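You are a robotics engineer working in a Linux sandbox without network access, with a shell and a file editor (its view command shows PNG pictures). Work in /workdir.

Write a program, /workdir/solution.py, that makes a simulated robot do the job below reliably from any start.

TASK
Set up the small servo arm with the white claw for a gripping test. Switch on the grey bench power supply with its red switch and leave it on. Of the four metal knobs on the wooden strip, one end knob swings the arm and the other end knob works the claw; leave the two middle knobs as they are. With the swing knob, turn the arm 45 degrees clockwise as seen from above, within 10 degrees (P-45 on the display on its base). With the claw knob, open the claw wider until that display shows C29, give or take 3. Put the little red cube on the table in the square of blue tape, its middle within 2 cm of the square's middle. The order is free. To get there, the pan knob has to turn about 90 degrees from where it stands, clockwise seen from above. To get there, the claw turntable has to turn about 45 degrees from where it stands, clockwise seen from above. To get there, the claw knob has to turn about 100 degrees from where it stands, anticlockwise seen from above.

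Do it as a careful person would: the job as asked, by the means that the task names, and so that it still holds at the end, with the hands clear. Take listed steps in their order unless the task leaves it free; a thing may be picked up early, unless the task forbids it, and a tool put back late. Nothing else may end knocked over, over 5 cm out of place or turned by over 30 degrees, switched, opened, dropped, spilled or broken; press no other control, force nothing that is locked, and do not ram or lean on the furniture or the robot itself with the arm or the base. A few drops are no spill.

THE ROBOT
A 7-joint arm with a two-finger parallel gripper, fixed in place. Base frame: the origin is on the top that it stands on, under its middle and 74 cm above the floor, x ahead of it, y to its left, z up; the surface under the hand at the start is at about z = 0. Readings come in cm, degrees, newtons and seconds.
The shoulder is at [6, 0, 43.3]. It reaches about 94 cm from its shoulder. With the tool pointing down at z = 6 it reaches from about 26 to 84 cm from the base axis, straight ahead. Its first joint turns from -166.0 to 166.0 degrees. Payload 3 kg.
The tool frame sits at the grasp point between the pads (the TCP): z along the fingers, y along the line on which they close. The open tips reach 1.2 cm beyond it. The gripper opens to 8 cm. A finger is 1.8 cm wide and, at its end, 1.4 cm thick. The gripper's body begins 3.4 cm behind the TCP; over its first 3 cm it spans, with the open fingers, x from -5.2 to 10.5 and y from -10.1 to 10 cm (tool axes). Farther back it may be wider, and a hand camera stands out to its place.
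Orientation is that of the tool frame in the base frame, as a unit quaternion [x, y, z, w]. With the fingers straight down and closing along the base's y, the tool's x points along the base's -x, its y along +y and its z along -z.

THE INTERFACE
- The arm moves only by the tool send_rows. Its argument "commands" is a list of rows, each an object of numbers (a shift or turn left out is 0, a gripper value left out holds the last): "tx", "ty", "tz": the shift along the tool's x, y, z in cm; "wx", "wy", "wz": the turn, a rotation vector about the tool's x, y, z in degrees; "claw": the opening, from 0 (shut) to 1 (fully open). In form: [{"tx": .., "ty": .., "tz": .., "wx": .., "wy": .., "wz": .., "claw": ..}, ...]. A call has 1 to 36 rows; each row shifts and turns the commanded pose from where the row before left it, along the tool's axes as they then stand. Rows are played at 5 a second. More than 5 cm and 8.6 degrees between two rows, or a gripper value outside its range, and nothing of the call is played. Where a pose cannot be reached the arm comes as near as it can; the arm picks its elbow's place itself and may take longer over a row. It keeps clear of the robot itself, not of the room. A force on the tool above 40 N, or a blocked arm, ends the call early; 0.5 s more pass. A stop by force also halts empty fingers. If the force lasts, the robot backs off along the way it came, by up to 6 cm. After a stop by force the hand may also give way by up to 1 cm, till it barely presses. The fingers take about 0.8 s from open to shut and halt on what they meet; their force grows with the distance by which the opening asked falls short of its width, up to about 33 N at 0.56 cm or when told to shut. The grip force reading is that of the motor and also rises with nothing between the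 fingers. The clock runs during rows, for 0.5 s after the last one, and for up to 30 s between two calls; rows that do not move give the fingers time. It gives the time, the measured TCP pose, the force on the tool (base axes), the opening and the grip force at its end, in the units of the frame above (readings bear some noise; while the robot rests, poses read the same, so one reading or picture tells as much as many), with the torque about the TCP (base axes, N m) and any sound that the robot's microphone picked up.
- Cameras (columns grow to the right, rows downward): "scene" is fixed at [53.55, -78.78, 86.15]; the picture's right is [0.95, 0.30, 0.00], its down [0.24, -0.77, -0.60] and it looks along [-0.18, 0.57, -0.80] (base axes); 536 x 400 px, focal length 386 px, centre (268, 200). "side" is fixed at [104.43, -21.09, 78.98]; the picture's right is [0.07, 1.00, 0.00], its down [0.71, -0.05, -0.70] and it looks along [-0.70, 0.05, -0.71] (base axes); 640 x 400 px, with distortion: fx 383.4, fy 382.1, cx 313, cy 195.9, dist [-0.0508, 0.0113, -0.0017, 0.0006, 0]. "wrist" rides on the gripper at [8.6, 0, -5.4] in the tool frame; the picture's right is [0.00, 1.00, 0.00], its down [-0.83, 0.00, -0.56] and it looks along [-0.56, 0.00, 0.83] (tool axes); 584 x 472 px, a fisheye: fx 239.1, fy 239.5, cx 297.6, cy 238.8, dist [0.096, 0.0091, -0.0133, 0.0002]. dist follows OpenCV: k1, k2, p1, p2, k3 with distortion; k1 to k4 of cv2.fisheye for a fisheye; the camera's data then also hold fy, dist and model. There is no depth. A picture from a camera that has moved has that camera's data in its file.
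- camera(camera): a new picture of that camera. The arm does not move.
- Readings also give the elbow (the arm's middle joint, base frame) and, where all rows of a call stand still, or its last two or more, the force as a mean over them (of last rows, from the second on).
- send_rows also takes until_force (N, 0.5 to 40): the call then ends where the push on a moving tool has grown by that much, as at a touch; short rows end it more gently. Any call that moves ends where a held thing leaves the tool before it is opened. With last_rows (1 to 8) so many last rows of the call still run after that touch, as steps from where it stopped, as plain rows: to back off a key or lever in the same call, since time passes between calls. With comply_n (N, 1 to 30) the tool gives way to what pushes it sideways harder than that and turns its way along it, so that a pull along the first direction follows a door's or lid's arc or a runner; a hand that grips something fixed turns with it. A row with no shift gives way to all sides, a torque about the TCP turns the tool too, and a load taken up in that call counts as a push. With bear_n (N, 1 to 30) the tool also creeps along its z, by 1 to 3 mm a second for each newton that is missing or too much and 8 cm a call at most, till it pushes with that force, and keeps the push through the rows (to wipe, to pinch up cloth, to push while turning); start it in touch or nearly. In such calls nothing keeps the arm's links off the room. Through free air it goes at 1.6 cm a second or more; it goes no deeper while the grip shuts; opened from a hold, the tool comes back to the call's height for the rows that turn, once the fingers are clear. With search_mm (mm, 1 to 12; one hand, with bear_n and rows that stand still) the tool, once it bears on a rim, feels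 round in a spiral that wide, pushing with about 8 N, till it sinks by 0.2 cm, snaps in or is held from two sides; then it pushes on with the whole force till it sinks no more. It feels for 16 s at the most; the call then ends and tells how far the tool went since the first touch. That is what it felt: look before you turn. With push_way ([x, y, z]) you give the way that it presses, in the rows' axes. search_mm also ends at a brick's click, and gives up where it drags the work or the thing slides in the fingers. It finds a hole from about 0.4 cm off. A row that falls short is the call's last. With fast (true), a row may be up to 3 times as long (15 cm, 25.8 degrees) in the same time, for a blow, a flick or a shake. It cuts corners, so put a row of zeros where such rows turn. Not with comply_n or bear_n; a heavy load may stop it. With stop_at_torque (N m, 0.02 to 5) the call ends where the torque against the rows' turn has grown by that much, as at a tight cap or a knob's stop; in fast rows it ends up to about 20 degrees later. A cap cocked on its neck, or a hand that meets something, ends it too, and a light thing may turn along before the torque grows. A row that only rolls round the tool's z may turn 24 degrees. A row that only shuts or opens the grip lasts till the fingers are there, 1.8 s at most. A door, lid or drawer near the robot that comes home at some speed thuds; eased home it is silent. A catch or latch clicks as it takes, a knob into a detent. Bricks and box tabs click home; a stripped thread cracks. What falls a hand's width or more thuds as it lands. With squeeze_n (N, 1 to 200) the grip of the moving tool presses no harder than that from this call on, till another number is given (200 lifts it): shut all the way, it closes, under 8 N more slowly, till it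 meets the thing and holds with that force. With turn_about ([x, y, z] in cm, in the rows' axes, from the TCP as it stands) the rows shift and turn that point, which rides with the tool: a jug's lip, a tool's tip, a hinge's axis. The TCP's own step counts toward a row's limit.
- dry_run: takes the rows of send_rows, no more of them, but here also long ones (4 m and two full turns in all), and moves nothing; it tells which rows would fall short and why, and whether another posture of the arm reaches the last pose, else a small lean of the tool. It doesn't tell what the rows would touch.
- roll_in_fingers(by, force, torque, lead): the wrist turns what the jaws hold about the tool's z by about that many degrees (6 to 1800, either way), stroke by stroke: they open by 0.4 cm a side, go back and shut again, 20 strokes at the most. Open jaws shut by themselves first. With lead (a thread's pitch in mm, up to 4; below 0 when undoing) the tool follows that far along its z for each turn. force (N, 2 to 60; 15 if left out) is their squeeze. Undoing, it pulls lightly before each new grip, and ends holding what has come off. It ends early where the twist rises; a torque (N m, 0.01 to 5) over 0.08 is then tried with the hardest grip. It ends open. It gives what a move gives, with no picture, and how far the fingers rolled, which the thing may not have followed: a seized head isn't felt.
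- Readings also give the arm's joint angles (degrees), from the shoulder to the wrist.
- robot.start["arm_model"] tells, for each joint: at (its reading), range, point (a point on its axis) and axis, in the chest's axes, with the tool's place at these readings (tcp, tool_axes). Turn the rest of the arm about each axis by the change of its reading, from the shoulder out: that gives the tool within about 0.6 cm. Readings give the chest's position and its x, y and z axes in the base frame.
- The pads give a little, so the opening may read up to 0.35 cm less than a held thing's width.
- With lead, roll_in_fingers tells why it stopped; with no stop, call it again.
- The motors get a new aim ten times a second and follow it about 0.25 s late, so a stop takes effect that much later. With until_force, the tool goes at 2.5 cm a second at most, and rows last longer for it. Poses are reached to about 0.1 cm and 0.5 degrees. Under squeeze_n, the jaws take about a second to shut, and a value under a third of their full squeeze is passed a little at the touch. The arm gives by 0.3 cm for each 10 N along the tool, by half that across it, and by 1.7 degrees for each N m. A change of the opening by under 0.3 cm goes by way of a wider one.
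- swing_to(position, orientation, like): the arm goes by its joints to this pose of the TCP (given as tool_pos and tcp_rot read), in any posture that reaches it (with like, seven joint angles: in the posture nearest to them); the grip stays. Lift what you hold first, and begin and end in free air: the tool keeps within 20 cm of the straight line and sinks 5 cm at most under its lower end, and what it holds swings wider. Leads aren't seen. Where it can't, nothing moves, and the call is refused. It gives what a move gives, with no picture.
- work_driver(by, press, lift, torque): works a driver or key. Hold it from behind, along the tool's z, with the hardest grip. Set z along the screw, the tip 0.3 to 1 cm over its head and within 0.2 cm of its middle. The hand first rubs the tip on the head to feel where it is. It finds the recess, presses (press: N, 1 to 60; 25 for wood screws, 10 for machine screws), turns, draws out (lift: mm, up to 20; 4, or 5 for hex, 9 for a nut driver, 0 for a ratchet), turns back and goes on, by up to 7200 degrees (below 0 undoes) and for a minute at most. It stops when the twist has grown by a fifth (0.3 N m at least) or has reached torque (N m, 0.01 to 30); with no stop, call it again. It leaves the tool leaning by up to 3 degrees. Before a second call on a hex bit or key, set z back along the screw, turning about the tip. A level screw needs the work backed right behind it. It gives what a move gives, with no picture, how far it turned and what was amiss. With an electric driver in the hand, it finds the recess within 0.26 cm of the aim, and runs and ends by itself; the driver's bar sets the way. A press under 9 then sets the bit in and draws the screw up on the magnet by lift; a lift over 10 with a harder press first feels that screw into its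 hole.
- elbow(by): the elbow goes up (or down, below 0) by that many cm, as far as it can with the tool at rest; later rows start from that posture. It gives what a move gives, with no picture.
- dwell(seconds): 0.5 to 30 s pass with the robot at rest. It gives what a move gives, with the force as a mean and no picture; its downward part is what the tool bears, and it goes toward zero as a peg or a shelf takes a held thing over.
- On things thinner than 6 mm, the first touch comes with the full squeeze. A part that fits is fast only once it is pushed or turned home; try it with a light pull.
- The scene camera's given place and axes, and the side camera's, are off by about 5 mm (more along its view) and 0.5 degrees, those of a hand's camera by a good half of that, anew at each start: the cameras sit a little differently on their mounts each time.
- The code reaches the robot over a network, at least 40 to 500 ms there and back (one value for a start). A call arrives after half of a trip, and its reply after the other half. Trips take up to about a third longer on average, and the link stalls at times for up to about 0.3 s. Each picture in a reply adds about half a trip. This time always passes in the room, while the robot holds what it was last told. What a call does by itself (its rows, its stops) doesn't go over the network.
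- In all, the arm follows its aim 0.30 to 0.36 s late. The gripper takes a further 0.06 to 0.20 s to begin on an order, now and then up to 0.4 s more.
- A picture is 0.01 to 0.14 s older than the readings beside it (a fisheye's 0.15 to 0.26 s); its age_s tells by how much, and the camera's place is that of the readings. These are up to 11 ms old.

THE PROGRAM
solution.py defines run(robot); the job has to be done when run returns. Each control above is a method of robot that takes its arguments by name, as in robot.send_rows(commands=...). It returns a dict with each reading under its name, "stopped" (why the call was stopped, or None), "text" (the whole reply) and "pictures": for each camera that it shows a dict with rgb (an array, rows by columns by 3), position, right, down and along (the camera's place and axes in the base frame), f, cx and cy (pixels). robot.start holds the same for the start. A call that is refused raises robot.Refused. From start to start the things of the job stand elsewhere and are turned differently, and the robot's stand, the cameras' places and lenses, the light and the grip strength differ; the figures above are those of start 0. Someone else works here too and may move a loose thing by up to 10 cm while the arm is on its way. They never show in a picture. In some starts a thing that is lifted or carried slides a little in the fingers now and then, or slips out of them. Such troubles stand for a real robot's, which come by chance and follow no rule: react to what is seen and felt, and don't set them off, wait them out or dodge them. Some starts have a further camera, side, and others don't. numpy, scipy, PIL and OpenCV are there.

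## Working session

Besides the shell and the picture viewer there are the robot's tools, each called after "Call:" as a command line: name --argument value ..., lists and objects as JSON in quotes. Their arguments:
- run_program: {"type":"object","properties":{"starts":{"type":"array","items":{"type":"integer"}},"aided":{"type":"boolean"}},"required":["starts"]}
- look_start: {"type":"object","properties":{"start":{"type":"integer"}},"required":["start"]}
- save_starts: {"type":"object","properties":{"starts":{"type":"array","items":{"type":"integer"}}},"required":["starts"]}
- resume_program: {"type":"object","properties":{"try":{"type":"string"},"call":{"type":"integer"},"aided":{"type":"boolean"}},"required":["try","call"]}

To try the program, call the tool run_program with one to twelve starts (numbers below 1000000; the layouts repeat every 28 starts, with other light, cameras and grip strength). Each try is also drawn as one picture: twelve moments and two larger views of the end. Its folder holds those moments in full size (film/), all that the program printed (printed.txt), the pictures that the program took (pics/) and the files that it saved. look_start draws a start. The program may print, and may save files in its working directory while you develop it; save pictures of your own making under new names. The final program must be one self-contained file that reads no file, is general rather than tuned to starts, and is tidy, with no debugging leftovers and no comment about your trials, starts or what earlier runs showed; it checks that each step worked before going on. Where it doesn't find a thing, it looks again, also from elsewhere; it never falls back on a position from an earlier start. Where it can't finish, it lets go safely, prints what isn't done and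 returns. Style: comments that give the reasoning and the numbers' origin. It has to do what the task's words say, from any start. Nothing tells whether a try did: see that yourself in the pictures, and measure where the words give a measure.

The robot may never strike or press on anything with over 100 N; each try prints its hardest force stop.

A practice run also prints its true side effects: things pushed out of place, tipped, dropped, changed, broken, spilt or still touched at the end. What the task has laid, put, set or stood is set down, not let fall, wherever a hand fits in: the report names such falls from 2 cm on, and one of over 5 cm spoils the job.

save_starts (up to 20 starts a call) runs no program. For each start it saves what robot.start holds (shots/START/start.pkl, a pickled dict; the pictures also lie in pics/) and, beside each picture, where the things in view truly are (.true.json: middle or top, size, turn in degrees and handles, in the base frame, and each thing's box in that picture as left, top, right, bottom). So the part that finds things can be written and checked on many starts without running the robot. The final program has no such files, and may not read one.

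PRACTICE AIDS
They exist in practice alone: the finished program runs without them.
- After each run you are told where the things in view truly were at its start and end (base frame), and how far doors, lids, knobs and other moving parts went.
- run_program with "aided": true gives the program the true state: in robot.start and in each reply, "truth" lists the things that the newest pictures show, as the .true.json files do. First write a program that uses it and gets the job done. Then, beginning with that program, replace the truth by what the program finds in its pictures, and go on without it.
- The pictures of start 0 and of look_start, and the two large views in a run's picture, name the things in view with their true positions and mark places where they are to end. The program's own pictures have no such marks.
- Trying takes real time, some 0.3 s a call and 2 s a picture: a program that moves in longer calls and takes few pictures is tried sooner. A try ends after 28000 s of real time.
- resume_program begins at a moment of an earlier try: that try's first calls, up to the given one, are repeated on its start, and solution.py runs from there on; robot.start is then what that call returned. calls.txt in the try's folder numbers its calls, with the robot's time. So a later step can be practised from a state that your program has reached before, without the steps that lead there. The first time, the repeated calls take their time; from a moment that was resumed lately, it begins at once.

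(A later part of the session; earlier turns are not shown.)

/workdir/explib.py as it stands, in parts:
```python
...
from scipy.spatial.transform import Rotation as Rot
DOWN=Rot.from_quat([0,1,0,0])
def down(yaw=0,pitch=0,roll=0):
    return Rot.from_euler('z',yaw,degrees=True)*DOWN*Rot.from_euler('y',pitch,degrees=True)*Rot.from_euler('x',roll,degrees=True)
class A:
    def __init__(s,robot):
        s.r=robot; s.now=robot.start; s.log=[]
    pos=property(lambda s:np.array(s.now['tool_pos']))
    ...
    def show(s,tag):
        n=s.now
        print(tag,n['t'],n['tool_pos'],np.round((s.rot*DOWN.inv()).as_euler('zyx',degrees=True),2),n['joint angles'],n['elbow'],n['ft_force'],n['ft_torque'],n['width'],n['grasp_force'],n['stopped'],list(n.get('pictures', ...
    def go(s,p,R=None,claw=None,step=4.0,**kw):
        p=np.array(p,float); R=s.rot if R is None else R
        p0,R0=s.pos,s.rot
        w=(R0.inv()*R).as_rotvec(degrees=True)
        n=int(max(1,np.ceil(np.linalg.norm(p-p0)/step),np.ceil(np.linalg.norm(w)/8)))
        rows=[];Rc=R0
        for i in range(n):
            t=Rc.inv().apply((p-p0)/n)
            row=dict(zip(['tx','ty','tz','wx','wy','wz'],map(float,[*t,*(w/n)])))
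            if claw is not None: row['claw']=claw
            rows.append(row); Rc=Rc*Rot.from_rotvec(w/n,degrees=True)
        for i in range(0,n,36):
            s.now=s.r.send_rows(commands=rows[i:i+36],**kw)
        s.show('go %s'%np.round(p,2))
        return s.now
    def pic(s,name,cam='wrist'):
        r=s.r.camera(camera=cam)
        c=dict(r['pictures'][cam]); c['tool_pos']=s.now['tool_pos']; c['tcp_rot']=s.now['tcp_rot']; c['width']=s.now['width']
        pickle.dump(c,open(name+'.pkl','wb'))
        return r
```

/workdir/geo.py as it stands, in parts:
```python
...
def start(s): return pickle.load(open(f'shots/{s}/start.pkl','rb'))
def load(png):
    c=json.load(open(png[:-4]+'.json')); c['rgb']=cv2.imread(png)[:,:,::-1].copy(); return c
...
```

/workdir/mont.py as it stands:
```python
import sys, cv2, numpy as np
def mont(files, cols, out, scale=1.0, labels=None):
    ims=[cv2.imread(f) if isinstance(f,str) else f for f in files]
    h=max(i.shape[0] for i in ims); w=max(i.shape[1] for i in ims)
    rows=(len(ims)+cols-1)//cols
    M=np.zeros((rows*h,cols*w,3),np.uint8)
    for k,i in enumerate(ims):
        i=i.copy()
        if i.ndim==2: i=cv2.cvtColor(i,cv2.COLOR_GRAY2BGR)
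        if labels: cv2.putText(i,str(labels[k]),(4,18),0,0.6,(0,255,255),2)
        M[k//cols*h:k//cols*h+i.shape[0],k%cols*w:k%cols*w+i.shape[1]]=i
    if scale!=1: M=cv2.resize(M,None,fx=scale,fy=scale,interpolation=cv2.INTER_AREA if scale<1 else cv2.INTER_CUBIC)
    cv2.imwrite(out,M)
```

View /workdir/v/a.png

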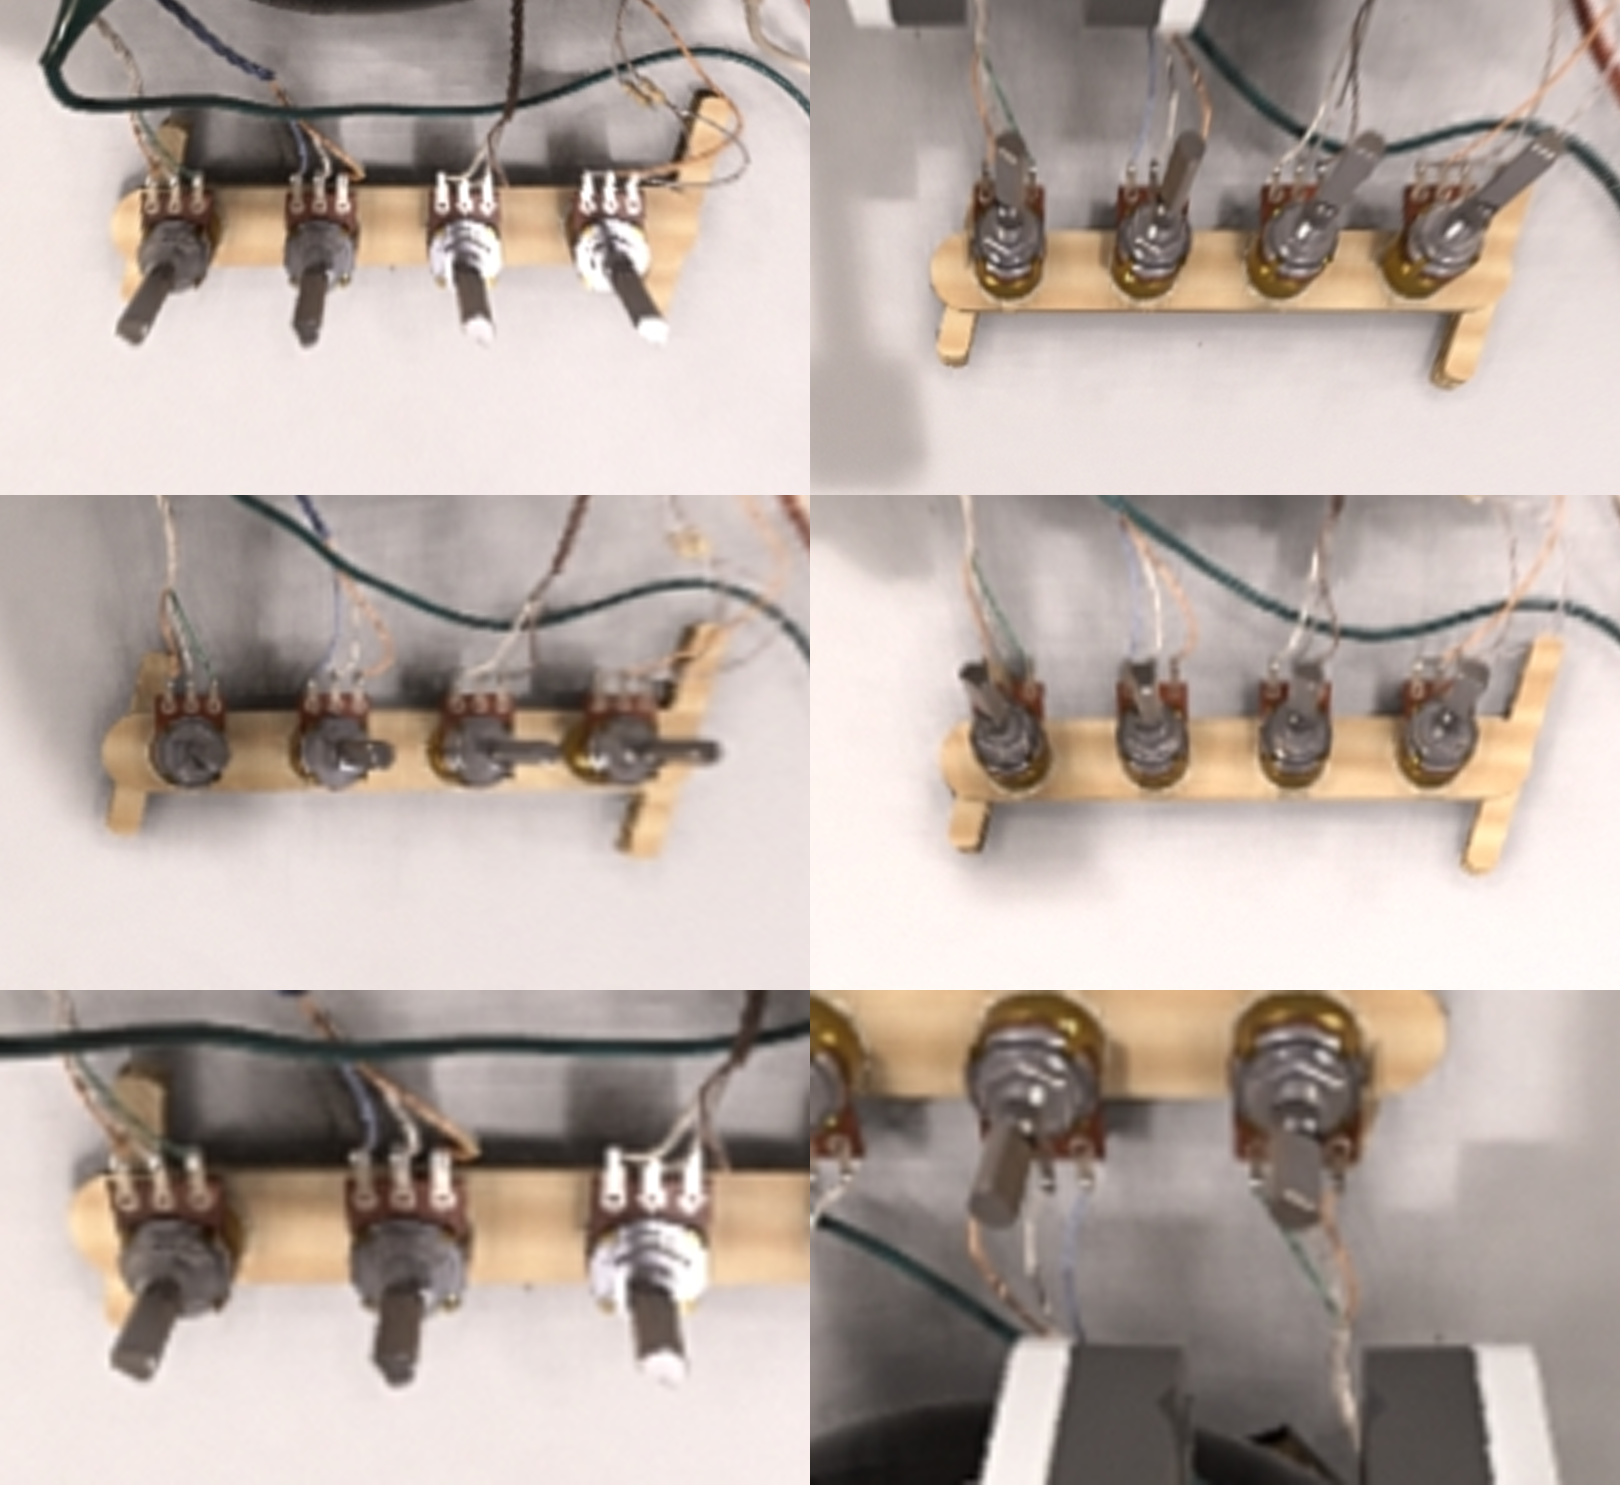

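```bash
cd /workdir; cat > kin.py <<'EOF'
class Chain:
    def __init__(s,start):
        m=start['arm_model']; o=np.array(start['chest position']); 
        s.q0=np.array(m['at']); s.rng=np.array(m['range']); s.pts=np.array(m['point'])+o; s.ax=np.array(m['axis']); s.ax/=np.linalg.norm(s.ax,axis=1,keepdims=True)
        s.tcp=np.array(m['tcp'])+o; s.R0=Rot.from_matrix(np.array(m['tool_axes']).T)
    def fk(s,q):
        Rs=Rot.from_rotvec(s.ax*np.radians(q-s.q0)[:,None]).as_matrix()
        R=np.eye(3); t=np.zeros(3); P=[];A=[]
        for i in range(7):
            P.append(R@s.pts[i]+t); A.append(R@s.ax[i])
            t=t+R@(s.pts[i]-Rs[i]@s.pts[i]); R=R@Rs[i]
        return R@s.tcp+t, Rot.from_matrix(R)*s.R0, np.array(P), np.array(A)
    def jac(s,q,p,R):
        pp,RR,P,A=s.fk(q)
        J=np.r_[np.cross(A,pp-P).T/30,A.T]
        e=np.r_[(p-pp)/30,(R*RR.inv()).as_rotvec()]
        return J,e
    def ik(s,p,R,q):
        q=np.array(q,float)
        for it in range(60):
            J,e=s.jac(q,p,R)
            if np.linalg.norm(e)<1e-3: return q
            d=np.degrees(J.T@np.linalg.solve(J@J.T+1e-3*np.eye(6),e))
            q=np.clip(q+d*min(1,15/np.abs(d).max()),s.rng[:,0]+2,s.rng[:,1]-2)
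        return None
    def family(s,p,R,q,n=25):
        q=s.ik(p,R,q)
        if q is None: return []
        out=[q]
        for sg in (1,-1):
            c=q;prev=None
            for i in range(n):
                v=np.linalg.svd(s.jac(c,p,R)[0])[2][-1]
                v=v*(sg*np.sign(v[2]) if prev is None else np.sign(v@prev)); prev=v
                c=s.ik(p,R,c+8*v)
                if c is None: break
                out=out+[c] if sg>0 else [c]+out
        return out
    def balls(s,q):
        p,R,P,A=s.fk(q); B=[]
        def seg(a,b,r,n=6):
            for t in np.linspace(0,1,n): B.append([*(a+(b-a)*t),r])
        seg(P[1],P[2],7); seg(P[3]-A[3]*5,P[3]+A[3]*5,6,3)
        top=P[4]-A[4]*38.4
        seg(P[3],top+A[4]*10,6.5,3); seg(top+A[4]*10,P[4],6,8); seg(P[4]-A[4]*18-A[5]*6,P[4]-A[5]*8,5,5)
        z=R.apply([0,0,1]); seg(p-z*10,p-z*25.5,5,5)
        y=R.apply([0,1,0]); seg(p-z*7-y*7.5,p-z*7+y*7.5,3.6,5)
        return np.array(B)
def boxdist(B,lo,hi):
    d=np.maximum(np.maximum(np.array(lo)-B[:,:3],B[:,:3]-np.array(hi)),0)
    return (np.linalg.norm(d,axis=1)-B[:,3]).min()
EOF
cat explib.py kin.py > ek.py; python3 -c "
from ek import *
from geo import *
np.set_printoptions(suppress=True,precision=1,linewidth=200)
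d=start(1); c=Chain(d)
print(c.fk(np.array([-47.4, 36.2, 30.0, 109.6, -27.3, 41.4, -61.1]))[0])
for s in [0,3,10,11,14,20,23]:
    d0=start(s); c0=Chain(d0); print(s,boxdist(c0.balls(c0.q0),(48,-1.5,45),(130,20,47)))
R=down(90,-15); print(R.as_matrix().round(2))
for p in [(76.8,2.4,9.7),(76.8,-6,15)]:
  for q in c.family(np.array(p),R,[-20,40,20,90,-20,40,-70])[::2]:
    print(q,c.fk(q)[2][3],round(boxdist(c.balls(q),(48,-1.5,45),(130,20,47)),1))
  print()
"
```

```text
[ 65.  -20.2  19.8]
0 5.239590739880164
3 2.3999999999999986
10 2.4878375000216266
11 2.251041304529993
14 3.4299999999999997
20 -1.7990001562011906
23 2.26245323058832
[[-0.  -1.   0. ]
 [-1.   0.   0.3]
 [-0.3  0.  -1. ]]
[  45.1   96.8  -81.2   78.3  107.3   88.7 -125.4] [33.8 16.4 38.3] 2.7
[  43.3   89.2  -73.    78.    98.1   82.3 -126.6] [34.4 15.9 41.3] -0.5
[  40.5   82.1  -64.5   77.9   89.    75.8 -126.9] [35.  15.  44.1] -3.6
[  36.8   75.7  -55.8   78.    79.9   69.5 -126.4] [35.5 13.5 46.6] -6.2
[  32.1   70.   -46.7   78.5   70.7   63.6 -125.1] [36.  11.7 48.8] -6.5
[  26.7   65.3  -37.5   79.1   61.5   58.2 -123. ] [36.4  9.6 50.6] -6.0
[  20.6   61.6  -28.2   79.9   52.2   53.4 -120.1] [36.6  7.4 51.9] -5.6
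[  14.1   58.9  -18.9   80.7   42.8   49.4 -116.5] [36.8  5.  52.9] -6.0
[   7.3   57.2   -9.8   81.6   33.1   46.1 -112.3] [36.9  2.5 53.6] -6.0
[   0.3   56.5   -0.9   82.3   23.2   43.6 -107.5] [36.9  0.  53.8] -6.0
[  -6.6   56.8    7.6   82.8   13.    42.  -102.2] [36.8 -2.5 53.8] -5.2
[-13.3  57.9  15.8  83.1   2.5  41.3 -96.5] [36.7 -5.  53.4] -3.0
[-19.7  59.9  23.7  83.   -8.2  41.6 -90.7] [36.4 -7.4 52.6] -0.9
[-25.7  62.7  31.4  82.5 -19.   42.9 -85. ] [36.1 -9.7 51.5] 1.4
[-31.3  66.4  39.1  81.8 -29.8  45.2 -79.6] [ 35.7 -11.9  50.1] 3.5
[-36.3  71.1  46.8  80.9 -40.5  48.5 -74.7] [ 35.1 -13.9  48.2] 5.5
[-40.7  76.5  54.5  80.  -51.   52.8 -70.6] [ 34.5 -15.7  46. ] 6.0
[-44.3  82.7  62.4  79.1 -61.2  58.  -67.4] [ 33.9 -17.   43.5] 6.0
[-47.2  89.6  70.3  78.5 -71.1  63.8 -65.1] [ 33.2 -17.9  40.7] 6.0
[-49.1  96.9  78.3  78.  -80.7  70.1 -63.8] [ 32.5 -18.3  37.8] 6.0
[-49.1  97.   78.4  78.  -80.8  70.2 -63.8] [ 32.5 -18.3  37.8] 6.0
[-49.1  97.   78.4  78.  -80.8  70.2 -63.8] [ 32.5 -18.3  37.8] 6.0
[-49.1  97.   78.4  78.  -80.8  70.2 -63.8] [ 32.5 -18.3  37.8] 6.0
[-49.1  97.   78.4  78.  -80.8  70.2 -63.8] [ 32.5 -18.3  37.8] 6.0
[-49.1  97.   78.4  78.  -80.8  70.2 -63.8] [ 32.5 -18.3  37.8] 6.0
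[-49.1  97.   78.4  78.  -80.8  70.2 -63.8] [ 32.5 -18.3  37.8] 6.0

[  38.1   93.8  -85.3   78.6  104.2   94.5 -130.9] [35.9 12.9 40.5] -0.7
[  36.8   86.2  -77.    78.3   94.9   88.  -131.8] [36.2 12.5 43.5] -3.9
[  34.5   78.9  -68.5   78.3   85.8   81.5 -131.8] [36.4 11.6 46.4] -6.5
[  31.2   72.2  -59.7   78.5   76.7   75.3 -131. ] [36.5 10.2 49. ] -6.0
[  26.9   66.3  -50.6   79.    67.7   69.4 -129.5] [36.6  8.4 51.2] -6.0
[  21.7   61.2  -41.2   79.7   58.7   64.1 -127.2] [36.5  6.3 53.1] -6.0
[  15.7   57.2  -31.6   80.5   49.8   59.5 -124.3] [36.4  4.  54.5] -6.0
[   9.    54.2  -22.    81.3   40.8   55.6 -120.8] [36.2  1.7 55.6] -4.7
[   1.9   52.3  -12.3   82.    31.7   52.5 -116.8] [36.  -0.8 56.3] -3.0
[  -5.4   51.4   -2.8   82.7   22.5   50.2 -112.3] [35.7 -3.2 56.6] -1.2
[ -12.7   51.5    6.5   83.1   13.1   48.6 -107.5] [35.3 -5.7 56.6] 0.6
[ -19.9   52.5   15.5   83.4    3.4   47.8 -102.3] [34.9 -8.1 56.2] 2.4
[-26.7  54.5  24.3  83.3  -6.6  48.  -97. ] [ 34.4 -10.5  55.5] 4.0
[-33.1  57.5  32.8  83.  -16.8  49.1 -91.6] [ 33.9 -12.9  54.4] 5.6
[-38.9  61.4  41.1  82.4 -27.1  51.2 -86.4] [ 33.3 -15.1  53. ] 7.2
[-44.   66.3  49.2  81.6 -37.4  54.4 -81.7] [ 32.7 -17.1  51.1] 7.3
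[-48.3  72.   57.3  80.7 -47.6  58.5 -77.5] [ 32.1 -18.9  48.8] 7.3
[-51.8  78.4  65.3  79.8 -57.6  63.5 -74.1] [ 31.5 -20.2  46.3] 7.3
[-54.3  85.5  73.3  79.1 -67.4  69.2 -71.6] [ 30.9 -21.1  43.4] 7.3
[-55.8  92.9  81.3  78.6 -76.9  75.4 -69.9] [ 30.4 -21.5  40.4] 7.3
[-56.3  97.   85.7  78.4 -82.   78.8 -69.4] [ 30.2 -21.5  38.8] 7.3
[-56.3  97.   85.7  78.4 -82.   78.8 -69.4] [ 30.2 -21.5  38.8] 7.3
[-56.3  97.   85.7  78.4 -82.   78.8 -69.4] [ 30.2 -21.5  38.8] 7.3
[-56.3  97.   85.7  78.4 -82.   78.8 -69.4] [ 30.2 -21.5  38.8] 7.3
[-56.3  97.   85.7  78.4 -82.   78.8 -69.4] [ 30.2 -21.5  38.8] 7.3
[-56.3  97.   85.7  78.4 -82.   78.8 -69.4] [ 30.2 -21.5  38.8] 7.3
```

```bash
cd /workdir; python3 - <<'EOF'
s=open('explib.py').read()
s=s.replace("s.r=robot; s.now=robot.start; s.log=[]","s.r=robot; s.now=robot.start; s.sync()\n    def sync(s): s.cp,s.cr=s.pos,s.rot\n    def swing(s,p,R,like):\n        s.now=s.r.swing_to(position=list(map(float,p)),orientation=list(map(float,R.as_quat())),like=list(map(float,like))); s.cp,s.cr=np.array(p,float),R; s.show('swing')\n    def dwell(s,t=0.5):\n        s.now=s.r.dwell(seconds=t); s.show('dwell')")
s=s.replace("R=s.rot if R is None else R","R=s.cr if R is None else R").replace("p0,R0=s.pos,s.rot","p0,R0=s.cp,s.cr")
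s=s.replace("        s.show('go %s'","        s.cp,s.cr=p,R\n        if s.now['stopped']: s.sync()\n        s.show('go %s'")
s=s.replace("n['joint angles'],n['elbow'],","n['joint angles'],").replace(",list(n.get('pictures',{})))",",n.get('sound'))").replace("DOWN=Rot","np.set_printoptions(suppress=True)\nDOWN=Rot")
s=s.replace("r=s.r.camera(camera=cam)","if cam=='wrist': s.dwell()\n        r=s.r.camera(camera=cam)")
s=s.replace("        return r\n","        print('   ',{t['name']:t.get('now',(t.get('centre'),t.get('yaw'))) for t in r.get('truth',[]) if t['name'] in ('power switch','pan knob','claw knob','claw turntable','claw thumb','knob board','roll knob','tilt knob')})\n        return r\n")
open('explib.py','w').write(s)
EOF
cat explib.py kin.py > solution.py; cat >> solution.py <<'EOF'
def run(robot):
    a=A(robot); a.show('start')
    a.go([55,-22,24],down(90))
    R=down(90,-15)
    a.swing([76.8,-4,16],R,[-44.,66.3,49.2,81.6,-37.4,54.4,-81.7]); a.pic('p1')
    a.go([76.8,1.2,13],claw=0); a.pic('p2'); a.pic('p2t','side')
    a.go([76.8,2.35,10.6]); a.pic('p3')
    a.go([76.8,2.35,9.0],step=0.2,until_force=6); print(a.now['text'])
    a.pic('p4')
    a.go([76.8,1.2,13]); a.pic('p5')
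    a.go([76.8,-6,16],claw=1); a.pic('p6')
    a.go([60,-22,20],down(90))
    a.go([46.5,-33,18],down(90)); a.pic('d0')
    a.go([46.5,-40,10],down(90)); a.pic('d1')
    a.go([46.5,-40,18],down(90))
    a.go([20,-42,18],down(128))
    a.go([8.1,-42.67,7],down(128),claw=0.2); a.pic('k0')
    a.go([8.1,-42.67,4.0],step=1,until_force=4); a.pic('k1'); a.pic('k1t','side')
    a.go([8.1,-42.67,4.0],claw=0,squeeze_n=10); a.pic('k2')
    a.go([8.1,-42.67,4.0],down(128-45)); a.pic('k3'); a.pic('k3t','side')
    a.go([8.1,-42.67,4.0],down(128-90)); a.pic('k4'); a.pic('k4t','side')
    a.go([8.1,-42.67,4.0],claw=0.2); a.pic('k5')
    a.go([8.1,-42.67,12.0]); a.pic('k6')
EOF
```

```text
(no output)
```

Call:
run_program --starts '[1]' --aided true

```text
start 1: the program ran to its end; ended at 51 s after 53 calls; force stops 0; side effects: none; picture: runs/004_start1/film.png
truly, at the start (base frame, cm): power switch middle [76.8, 1.2, 8.1], turned to -12.0 degrees (shut -12.0, open 12.0); pan knob middle [8.1, -42.6, 2.9], turned to 0.0 degrees (shut -150.0, open 150.0); claw turntable middle [46.5, -30.9, 7.5], turned to -0.0 degrees (shut -75.0, open 75.0); claw knob middle [15.6, -36.7, 2.9], turned to 0.0 degrees (shut -150.0, open 150.0); test cube middle [57.9, -27.1, 0.8], turned 159.0 degrees; taped square top [61.8, -30.5, 0.0], turned 0.0 degrees; claw boom middle [51.2, -31.4, 8.6], turned to -0.0 degrees (shut -25.0, open 50.0); servo lead rig plug middle [41.3, -28.4, 2.2], turned 0.0 degrees; servo claw rig middle [46.5, -30.5, 2.5], turned 0.0 degrees; servo lead middle [19.8, -25.7, 2.0]; tilt knob middle [13.1, -38.7, 2.9], turned to -50.0 degrees (shut -150.0, open 150.0); crocodile clip middle [11.2, -29.2, 5.3], turned -52.0 degrees; claw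 wrist middle [56.5, -31.1, 7.5], turned to 0.0 degrees (shut -75.0, open 75.0); roll knob middle [10.6, -40.6, 2.9], turned to -0.0 degrees (shut -150.0, open 150.0); knob board middle [11.3, -37.8, 2.0], turned 38.0 degrees; tilt wire middle [7.0, -30.1, 6.1]
truly, at the end (base frame, cm): power switch middle [76.8, 1.2, 8.1], turned to 11.9 degrees (shut -12.0, open 12.0); pan knob middle [8.1, -42.8, 2.9], turned to -91.0 degrees (shut -150.0, open 150.0); claw turntable middle [46.2, -30.8, 7.5], turned to -44.4 degrees (shut -75.0, open 75.0); claw knob middle [15.5, -36.8, 2.9], turned to 0.0 degrees (shut -150.0, open 150.0); test cube middle [57.9, -27.1, 0.8], turned 159.0 degrees; taped square top [61.8, -30.5, 0.0], turned 0.0 degrees; roll knob middle [10.6, -40.7, 2.9], turned to 0.0 degrees (shut -150.0, open 150.0); crocodile clip middle [3.8, -35.0, 6.0], turned -52.0 degrees; tilt knob middle [13.0, -38.8, 2.9], turned to -50.0 degrees (shut -150.0, open 150.0); roll wire middle [3.4, -34.7, 5.3]; claw wire middle [5.5, -33.5, 5.8]; pan wire middle [3.5, -34.5, 5.4]; knob board middle [11.2, -37.9, 2.0], turned 38.0 degrees; tilt wire middle [7.0, -30.1, 6.1]; crocodile clip middle [11.2, -29.2, 5.3], turned -52.0 degrees; timer chip middle [4.1, -28.7, 6.4], turned -52.0 degrees
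truly, parts that move: power switch turns from -12 (shut) to 12 (open) degrees: -12 at the start, -12 to 11.9 on the way, 11.9 at the end; pan knob turns from -150 (shut) to 150 (open) degrees: 0 at the start, -91.1 to 0 on the way, -91 at the end; claw turntable turns from -75 (shut) to 75 (open) degrees: -0 at the start, -44.4 to -0 on the way, -44.4 at the end; claw knob turns from -150 (shut) to 150 (open) degrees: 0 at the start, 0 to 0 on the way, 0 at the end; claw boom turns from -25 (shut) to 50 (open) degrees: -0 at the start, -0 to -0 on the way, -0 at the end; tilt knob turns from -150 (shut) to 150 (open) degrees: -50 at the start, -50 to -50 on the way, -50 at the end; claw wrist turns from -75 (shut) to 75 (open) degrees: 0 at the start, 0 to 0 on the way, 0 at the end; roll knob turns from -150 (shut) to 150 (open) degrees: -0 at the start, -0 to -0 on the way, 0 at the end
2, 0.03] 0.5 11.0 None None
    {'power switch': 11.9, 'pan knob': -0.1, 'claw turntable': -0.0, 'claw knob': 0.0, 'roll knob': 0.0, 'knob board': ([11.2, -37.8, 2.0], 38.0), 'tilt knob': -50.0}
go [  8.1  -42.67   4.  ] 41.8 [8.02, -42.74, 3.83] [83.11 -0.08 -0.09] [-118.4, 42.6, 18.7, 134.7, -71.8, 13.1, -116.2] [0.1, 0.5, 0.4] [-0.03, -0.01, 0.02] 0.5 10.7 None None
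dwell 42.9 [8.02, -42.74, 3.83] [83.03 -0.08 -0.09] [-118.4, 42.6, 18.7, 134.7, -71.8, 13.1, -116.1] [-0.2, 0.7, -0.5] [0.02, 0.0, 0.02] 0.5 11.1 None None
    {'power switch': 11.9, 'pan knob': -45.7, 'claw turntable': -23.3, 'claw knob': 0.0, 'knob board': ([11.2, -37.9, 2.0], 39.0), 'tilt knob': -50.0}
    {'power switch': 11.9, 'pan knob': -45.7, 'claw turntable': -23.3, 'claw knob': 0.0, 'knob board': ([11.2, -37.9, 2.0], 39.0), 'tilt knob': -50.0}
go [  8.1  -42.67   4.  ] 45.1 [8.07, -42.74, 3.84] [37.92 -0.07 -0.22] [-110.9, 40.9, 12.3, 135.8, -64.5, 8.8, -75.3] [0.2, -0.9, -0.3] [-0.06, 0.04, 0.02] 0.5 11.2 None None
dwell 46.1 [8.06, -42.74, 3.84] [38.03 -0.15 -0.07] [-110.9, 41.0, 12.3, 135.8, -64.5, 8.8, -75.4] [0.5, 0.3, 0.0] [-0.01, 0.02, 0.0] 0.5 11.1 None None
    {'power switch': 11.9, 'pan knob': -91.0, 'claw turntable': -44.4, 'claw knob': 0.0, 'roll knob': 0.0, 'knob board': ([11.2, -37.9, 2.0], 38.0), 'tilt knob': -50.0}
    {'power switch': 11.9, 'pan knob': -91.0, 'claw turntable': -44.4, 'claw knob': 0.0, 'roll knob': 0.0, 'knob board': ([11.2, -37.9, 2.0], 38.0), 'tilt knob': -50.0}
go [  8.1  -42.67   4.  ] 47.5 [8.07, -42.74, 3.83] [38.03 -0.04 -0.11] [-110.9, 41.0, 12.3, 135.8, -64.5, 8.8, -75.4] [-0.2, 0.0, 0.4] [-0.04, -0.03, 0.01] 1.61 0.0 None None
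dwell 48.6 [8.07, -42.74, 3.83] [38.03 -0.15 -0.07] [-110.9, 41.0, 12.3, 135.8, -64.5, 8.8, -75.4] [0.4, -0.1, 0.1] [-0.03, -0.03, 0.0] 1.61 0.0 None None
    {'power switch': 11.9, 'pan knob': -91.0, 'claw turntable': -44.4, 'claw knob': 0.0, 'roll knob': 0.0, 'knob board': ([11.2, -37.9, 2.0], 38.0), 'tilt knob': -50.0}
go [  8.1  -42.67  12.  ] 49.9 [8.16, -42.93, 11.85] [38.03 -0.04 -0.11] [-124.6, 27.9, 28.1, 144.1, -50.5, 16.5, -88.1] [0.7, -0.1, 0.1] [-0.02, -0.02, -0.01] 1.61 0.1 None None
dwell 50.9 [8.18, -42.93, 11.82] [38.03 -0.04 -0.11] [-124.7, 28.0, 28.1, 144.0, -50.5, 16.6, -88.1] [1.2, -0.3, 0.2] [0.04, 0.0, 0.01] 1.61 0.0 None None
    {'power switch': 11.9, 'pan knob': -91.0, 'claw turntable': -44.4, 'claw knob': 0.0, 'roll knob': 0.0, 'tilt knob': -50.0, 'knob board': ([11.2, -37.9, 2.0], 38.0)}
```

```bash
cd /workdir; grep -v "^    {" runs/004_start1/printed.txt | head -52 | cut -c1-210; python3 -c "
from mont import *
import pickle
L=lambda n:pickle.load(open(f'runs/004_start1/{n}.pkl','rb'))['rgb'][:,:,::-1]
n=['p1','p2','p3','p5','d0','d1'];mont([L(k) for k in n],3,'v/a.png',1,n)
"
```

```text
start 0.0 [32.57, -36.58, 24.88] [ 0.  0. -0.] [-52.3, 2.8, -1.7, 146.7, 0.2, 30.5, -54.1] [0.0, 0.4, 0.3] [-0.03, 0.02, 0.01] 8.0 0.1 None None
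go [ 55. -22.  24.] 3.1 [54.94, -21.73, 24.21] [89.92  0.08 -0.24] [-39.5, 15.4, 15.2, 130.3, -7.3, 35.1, -108.7] [-1.1, -0.7, -0.1] [0.0, 0.0, 0.01] 8.0 0.1 None None
swing 5.4 [76.78, -3.99, 16.02] [89.84 -0.02 14.95] [-42.3, 64.0, 48.3, 83.1, -35.2, 53.5, -80.5] [0.5, -1.1, 0.1] [-0.01, -0.03, -0.01] 8.0 0.0 None None
dwell 6.5 [76.77, -3.99, 16.01] [89.84 -0.02 14.95] [-42.4, 63.9, 48.3, 83.2, -35.2, 53.4, -80.5] [-0.9, 0.6, 0.5] [0.02, 0.01, 0.01] 8.0 0.2 None None
go [76.8  1.2 13. ] 8.4 [76.9, 1.12, 13.07] [89.83  0.06 15.03] [-37.2, 66.3, 46.3, 82.8, -36.2, 49.9, -76.7] [0.7, -0.5, 0.9] [0.0, 0.01, 0.0] 0.0 33.3 None None
dwell 9.4 [76.91, 1.12, 13.08] [89.83  0.06 15.03] [-37.2, 66.3, 46.3, 82.8, -36.2, 49.9, -76.7] [0.3, -0.8, -0.4] [0.01, -0.01, 0.02] 0.0 33.6 None None
go [76.8   2.35 10.6 ] 10.6 [76.9, 2.17, 10.76] [89.83  0.06 15.03] [-35.3, 68.5, 44.9, 81.6, -36.8, 48.2, -76.2] [0.2, -0.1, -0.3] [0.01, -0.01, -0.02] 0.0 33.4 None None
dwell 11.7 [76.88, 2.18, 10.75] [89.91  0.07 15.02] [-35.3, 68.5, 44.9, 81.7, -36.8, 48.1, -76.1] [0.0, -0.1, 0.5] [0.03, 0.0, 0.02] 0.0 33.6 None None
go [76.8   2.35  9.  ] 13.8 [76.84, 2.33, 9.91] [89.91  0.07 15.02] [-34.8, 69.3, 44.3, 81.2, -36.9, 47.5, -76.2] [0.4, 0.2, 0.0] [-0.02, 0.0, 0.01] 0.0 33.8 stopped in row 7: the force on the tool changed by a
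t: 13.8
tool_pos: [76.84, 2.33, 9.91]
tcp_rot: [-0.701, 0.702, 0.093, 0.092]
ft_force: [0.4, 0.2, 0.0]
ft_torque: [-0.02, 0.0, 0.01]
width: 0.0
grasp_force: 33.8
joint angles: [-34.8, 69.3, 44.3, 81.2, -36.9, 47.5, -76.2]
elbow: [35.47, -13.29, 49.21]
joints allow a turn about the tool's z of: [230.0, -140.0]
chest position: [0.01, -0.01, 43.3]
chest axes: [[1.0, 0.0, 0.0], [0.0, 1.0, 0.0], [0.0, 0.0, 1.0]]
heard: click
stopped in row 7: the force on the tool changed by as much as was asked; the commanded pose now lies on the row's line, as far along as the tool got
dwell 14.8 [76.85, 2.33, 9.93] [89.91  0.07 15.02] [-34.8, 69.3, 44.3, 81.2, -36.9, 47.5, -76.2] [0.2, 0.2, -0.2] [0.02, 0.01, 0.0] 0.0 33.3 None None
go [76.8  1.2 13. ] 15.9 [76.67, 1.28, 13.17] [89.91  0.07 15.02] [-37.1, 65.5, 45.8, 83.7, -35.5, 49.3, -76.7] [-0.3, 0.4, -0.5] [0.0, -0.03, 0.0] 0.0 33.0 None None
dwell 17.0 [76.7, 1.26, 13.18] [89.91  0.07 15.02] [-37.1, 65.6, 45.8, 83.6, -35.5, 49.4, -76.7] [-0.1, -0.1, 0.2] [-0.01, 0.0, 0.0] 0.0 33.5 None None
go [76.8 -6.  16. ] 18.2 [76.71, -5.7, 16.19] [90.    0.   14.95] [-42.6, 63.0, 46.8, 82.8, -33.1, 53.5, -82.9] [-0.6, -0.8, 0.0] [0.03, 0.0, 0.0] 7.99 0.1 None None
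dwell 19.3 [76.71, -5.7, 16.18] [90.    0.   14.95] [-42.6, 63.0, 46.8, 82.8, -33.2, 53.5, -82.9] [0.0, 0.5, 1.0] [0.0, 0.02, -0.01] 7.99 0.1 None None
go [ 60. -22.  20.] 21.3 [59.92, -21.97, 19.84] [90.08 -0.08 -0.08] [-67.8, 37.5, 46.2, 117.9, -41.1, 41.9, -85.4] [-0.6, 0.1, 0.6] [0.01, 0.04, 0.0] 7.99 0.0 None None
go [ 46.5 -33.   18. ] 23.1 [46.39, -32.92, 18.02] [90.   -0.08 -0.08] [-87.8, 31.5, 45.3, 130.3, -41.9, 33.6, -100.3] [-0.1, -0.1, 0.2] [0.01, 0.01, 0.01] 7.99 0.0 None None
dwell 24.1 [46.4, -32.92, 18.02] [90.  0. -0.] [-87.7, 31.5, 45.3, 130.2, -42.0, 33.8, -100.2] [0.8, -0.7, -0.4] [-0.01, 0.0, 0.01] 7.99 0.0 None None
go [ 46.5 -40.   10. ] 25.7 [46.43, -39.67, 9.88] [90.  0. -0.] [-82.4, 46.7, 34.9, 116.6, -50.3, 32.8, -101.4] [0.7, 0.2, -0.2] [-0.02, 0.02, 0.01] 7.99 0.1 None None
dwell 26.8 [46.44, -39.67, 9.91] [90.  0. -0.] [-82.4, 46.7, 34.9, 116.7, -50.4, 32.8, -101.3] [0.3, -0.4, -0.4] [0.01, -0.02, 0.0] 7.99 0.1 None None
go [ 46.5 -40.   18. ] 28.1 [46.51, -39.78, 17.6] [90.    0.   -0.16] [-88.1, 37.3, 42.7, 120.5, -41.9, 38.0, -106.6] [0.8, 0.3, 0.9] [0.03, -0.02, 0.01] 7.99 0.0 None None
go [ 20. -42.  18.] 30.2 [20.01, -41.94, 17.9] [128.05  -0.36  -0.3 ] [-132.9, 24.9, 53.8, 145.0, -46.9, 27.2, -166.4] [-1.3, -0.7, -0.2] [0.0, 0.0, -0.01] 7.99 0.0 None None
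go [  8.1  -42.67   7.  ] 31.9 [8.3, -42.52, 6.84] [128.05  -0.26   0.  ] [-128.0, 39.5, 28.5, 138.0, -71.2, 18.5, -163.0] [0.0, 0.0, 0.3] [-0.03, -0.01, 0.01] 1.67 0.1 None None
dwell 33.0 [8.28, -42.55, 6.87] [127.9   -0.15   0.05] [-127.9, 39.4, 28.5, 138.0, -71.2, 18.5, -162.8] [-0.4, 0.7, 0.3] [0.01, 0.0, 0.0] 1.67 0.0 None None
go [  8.1  -42.67   4.  ] 35.0 [8.06, -42.65, 3.82] [127.9   -0.15   0.05] [-124.3, 44.3, 24.0, 134.2, -76.3, 16.9, -158.8] [0.1, -0.5, 0.4] [0.02, -0.04, 0.01] 1.67 0.1 None None
dwell 36.1 [8.06, -42.65, 3.83] [127.9   -0.15   0.05] [-124.3, 44.3, 24.0, 134.2, -76.3, 16.8, -158.8] [-0.3, 0.5, -0.2] [0.02, 0.0, 0.01] 1.67 0.0 None None
go [  8.1  -42.67   4.  ] 38.7 [8.06, -42.66, 3.82] [128.05  -0.15   0.05] [-124.3, 44.3, 24.0, 134.2, -76.4, 16.8, -158.8] [-0.3, -0.2, 0.7] [-0.02, 0.05, 0.02] 0.5 11.4 None None
dwell 39.8 [8.06, -42.65, 3.82] [127.9   -0.15   0.05] [-124.3, 44.3, 24.0, 134.2, -76.4, 16.8, -158.8] [-0.1, -0.6, -0.2] [0.04, 0.02, 0.03] 0.5 11.0 None None
go [  8.1  -42.67   4.  ] 41.8 [8.02, -42.74, 3.83] [83.11 -0.08 -0.09] [-118.4, 42.6, 18.7, 134.7, -71.8, 13.1, -116.2] [0.1, 0.5, 0.4] [-0.03, -0.01, 0.02] 0.5 10.7 None None
dwell 42.9 [8.02, -42.74, 3.83] [83.03 -0.08 -0.09] [-118.4, 42.6, 18.7, 134.7, -71.8, 13.1, -116.1] [-0.2, 0.7, -0.5] [0.02, 0.0, 0.02] 0.5 11.1 None None
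go [  8.1  -42.67   4.  ] 45.1 [8.07, -42.74, 3.84] [37.92 -0.07 -0.22] [-110.9, 40.9, 12.3, 135.8, -64.5, 8.8, -75.3] [0.2, -0.9, -0.3] [-0.06, 0.04, 0.02] 0.5 11.2 None None
dwell 46.1 [8.06, -42.74, 3.84] [38.03 -0.15 -0.07] [-110.9, 41.0, 12.3, 135.8, -64.5, 8.8, -75.4] [0.5, 0.3, 0.0] [-0.01, 0.02, 0.0] 0.5 11.1 None None
go [  8.1  -42.67   4.  ] 47.5 [8.07, -42.74, 3.83] [38.03 -0.04 -0.11] [-110.9, 41.0, 12.3, 135.8, -64.5, 8.8, -75.4] [-0.2, 0.0, 0.4] [-0.04, -0.03, 0.01] 1.61 0.0 None None
dwell 48.6 [8.07, -42.74, 3.83] [38.03 -0.15 -0.07] [-110.9, 41.0, 12.3, 135.8, -64.5, 8.8, -75.4] [0.4, -0.1, 0.1] [-0.03, -0.03, 0.0] 1.61 0.0 None None
go [  8.1  -42.67  12.  ] 49.9 [8.16, -42.93, 11.85] [38.03 -0.04 -0.11] [-124.6, 27.9, 28.1, 144.1, -50.5, 16.5, -88.1] [0.7, -0.1, 0.1] [-0.02, -0.02, -0.01] 1.61 0.1 None None
dwell 50.9 [8.18, -42.93, 11.82] [38.03 -0.04 -0.11] [-124.7, 28.0, 28.1, 144.0, -50.5, 16.6, -88.1] [1.2, -0.3, 0.2] [0.04, 0.0, 0.01] 1.61 0.0 None None
```

View /workdir/v/a.png

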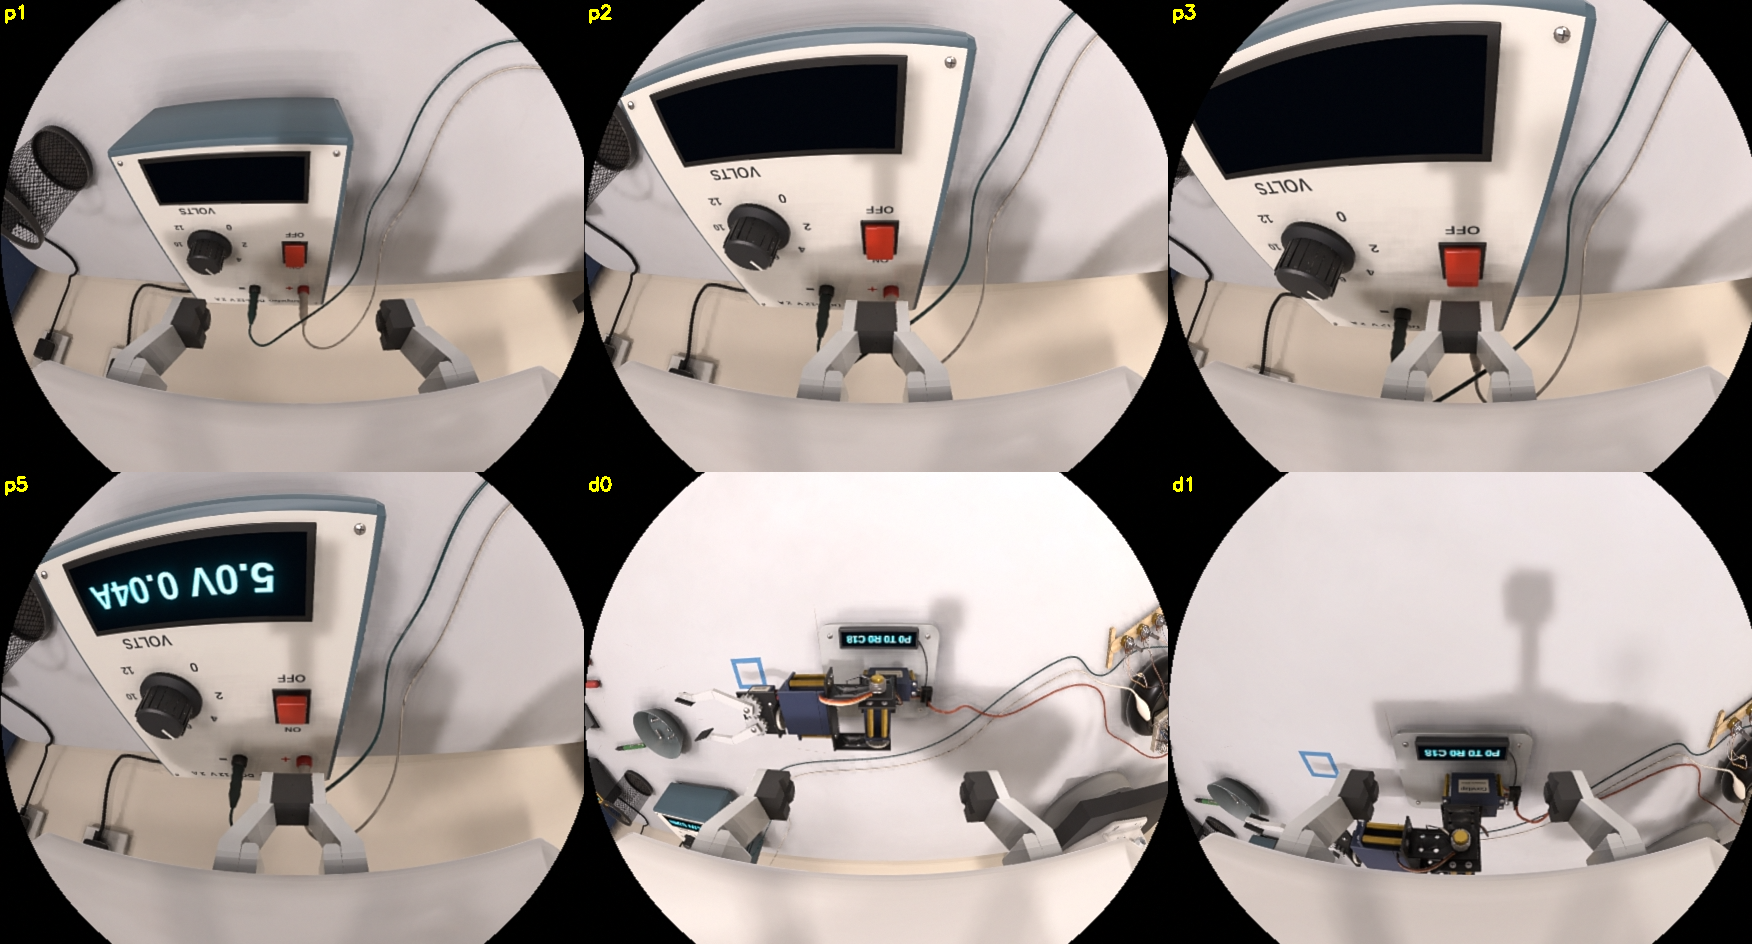

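```bash
cd /workdir; fc-list 2>/dev/null | head; find / -name "*.ttf" -o -name "*.otf" 2>/dev/null | head; cat explib.py kin.py > solution.py; cat >> solution.py <<'EOF'
def campose(eye,yaw,pitch):
    R=down(yaw,pitch); return np.array(eye)-R.apply([8.6,0,-5.4]),R
def run(robot):
    a=A(robot); a.show('start')
    a.go([15.6,-36.7,12],down(128+50),claw=0.2)
    a.go([15.6,-36.7,7],down(128+50),claw=0.2); a.go([15.6,-36.7,7],down(128-50),claw=0.2)
    a.go([15.5,-36.8,4.1],step=1,until_force=4); a.pic('k1')
    a.go(a.cp,claw=0,squeeze_n=10); a.pic('k2'); a.pic('k2t','side')
    a.go(a.cp,down(128+50)); a.pic('k3'); a.pic('k3t','side')
    a.go(a.cp,claw=0.2); a.go(a.cp+[0,0,12]); a.pic('k4')
    a.go([35,-45,20],down(75),claw=1)
    a.go([42,-38,15],down(75)); a.pic('d0')
    a.go([38,-46,18],down(0))
    a.go([38,-46,18],down(-105))
    p,R=campose([44,-42,17],-105,35); a.go(p,R); a.pic('d1'); a.pic('d1t','side'); a.pic('d1s','scene')
    p,R=campose([44,-42,13],-105,35); a.go(p,R); a.pic('d2'); a.pic('d2t','side')
    p,R=campose([44,-42,25],-105,35); a.go(p,R)
    p,R=campose([52,-36,28],-60,20); a.go(p,R); a.pic('r0')
    p,R=campose([54,-34,28],0,20); a.go(p,R); a.pic('r1')
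EOF
```

```text
(no output)
```

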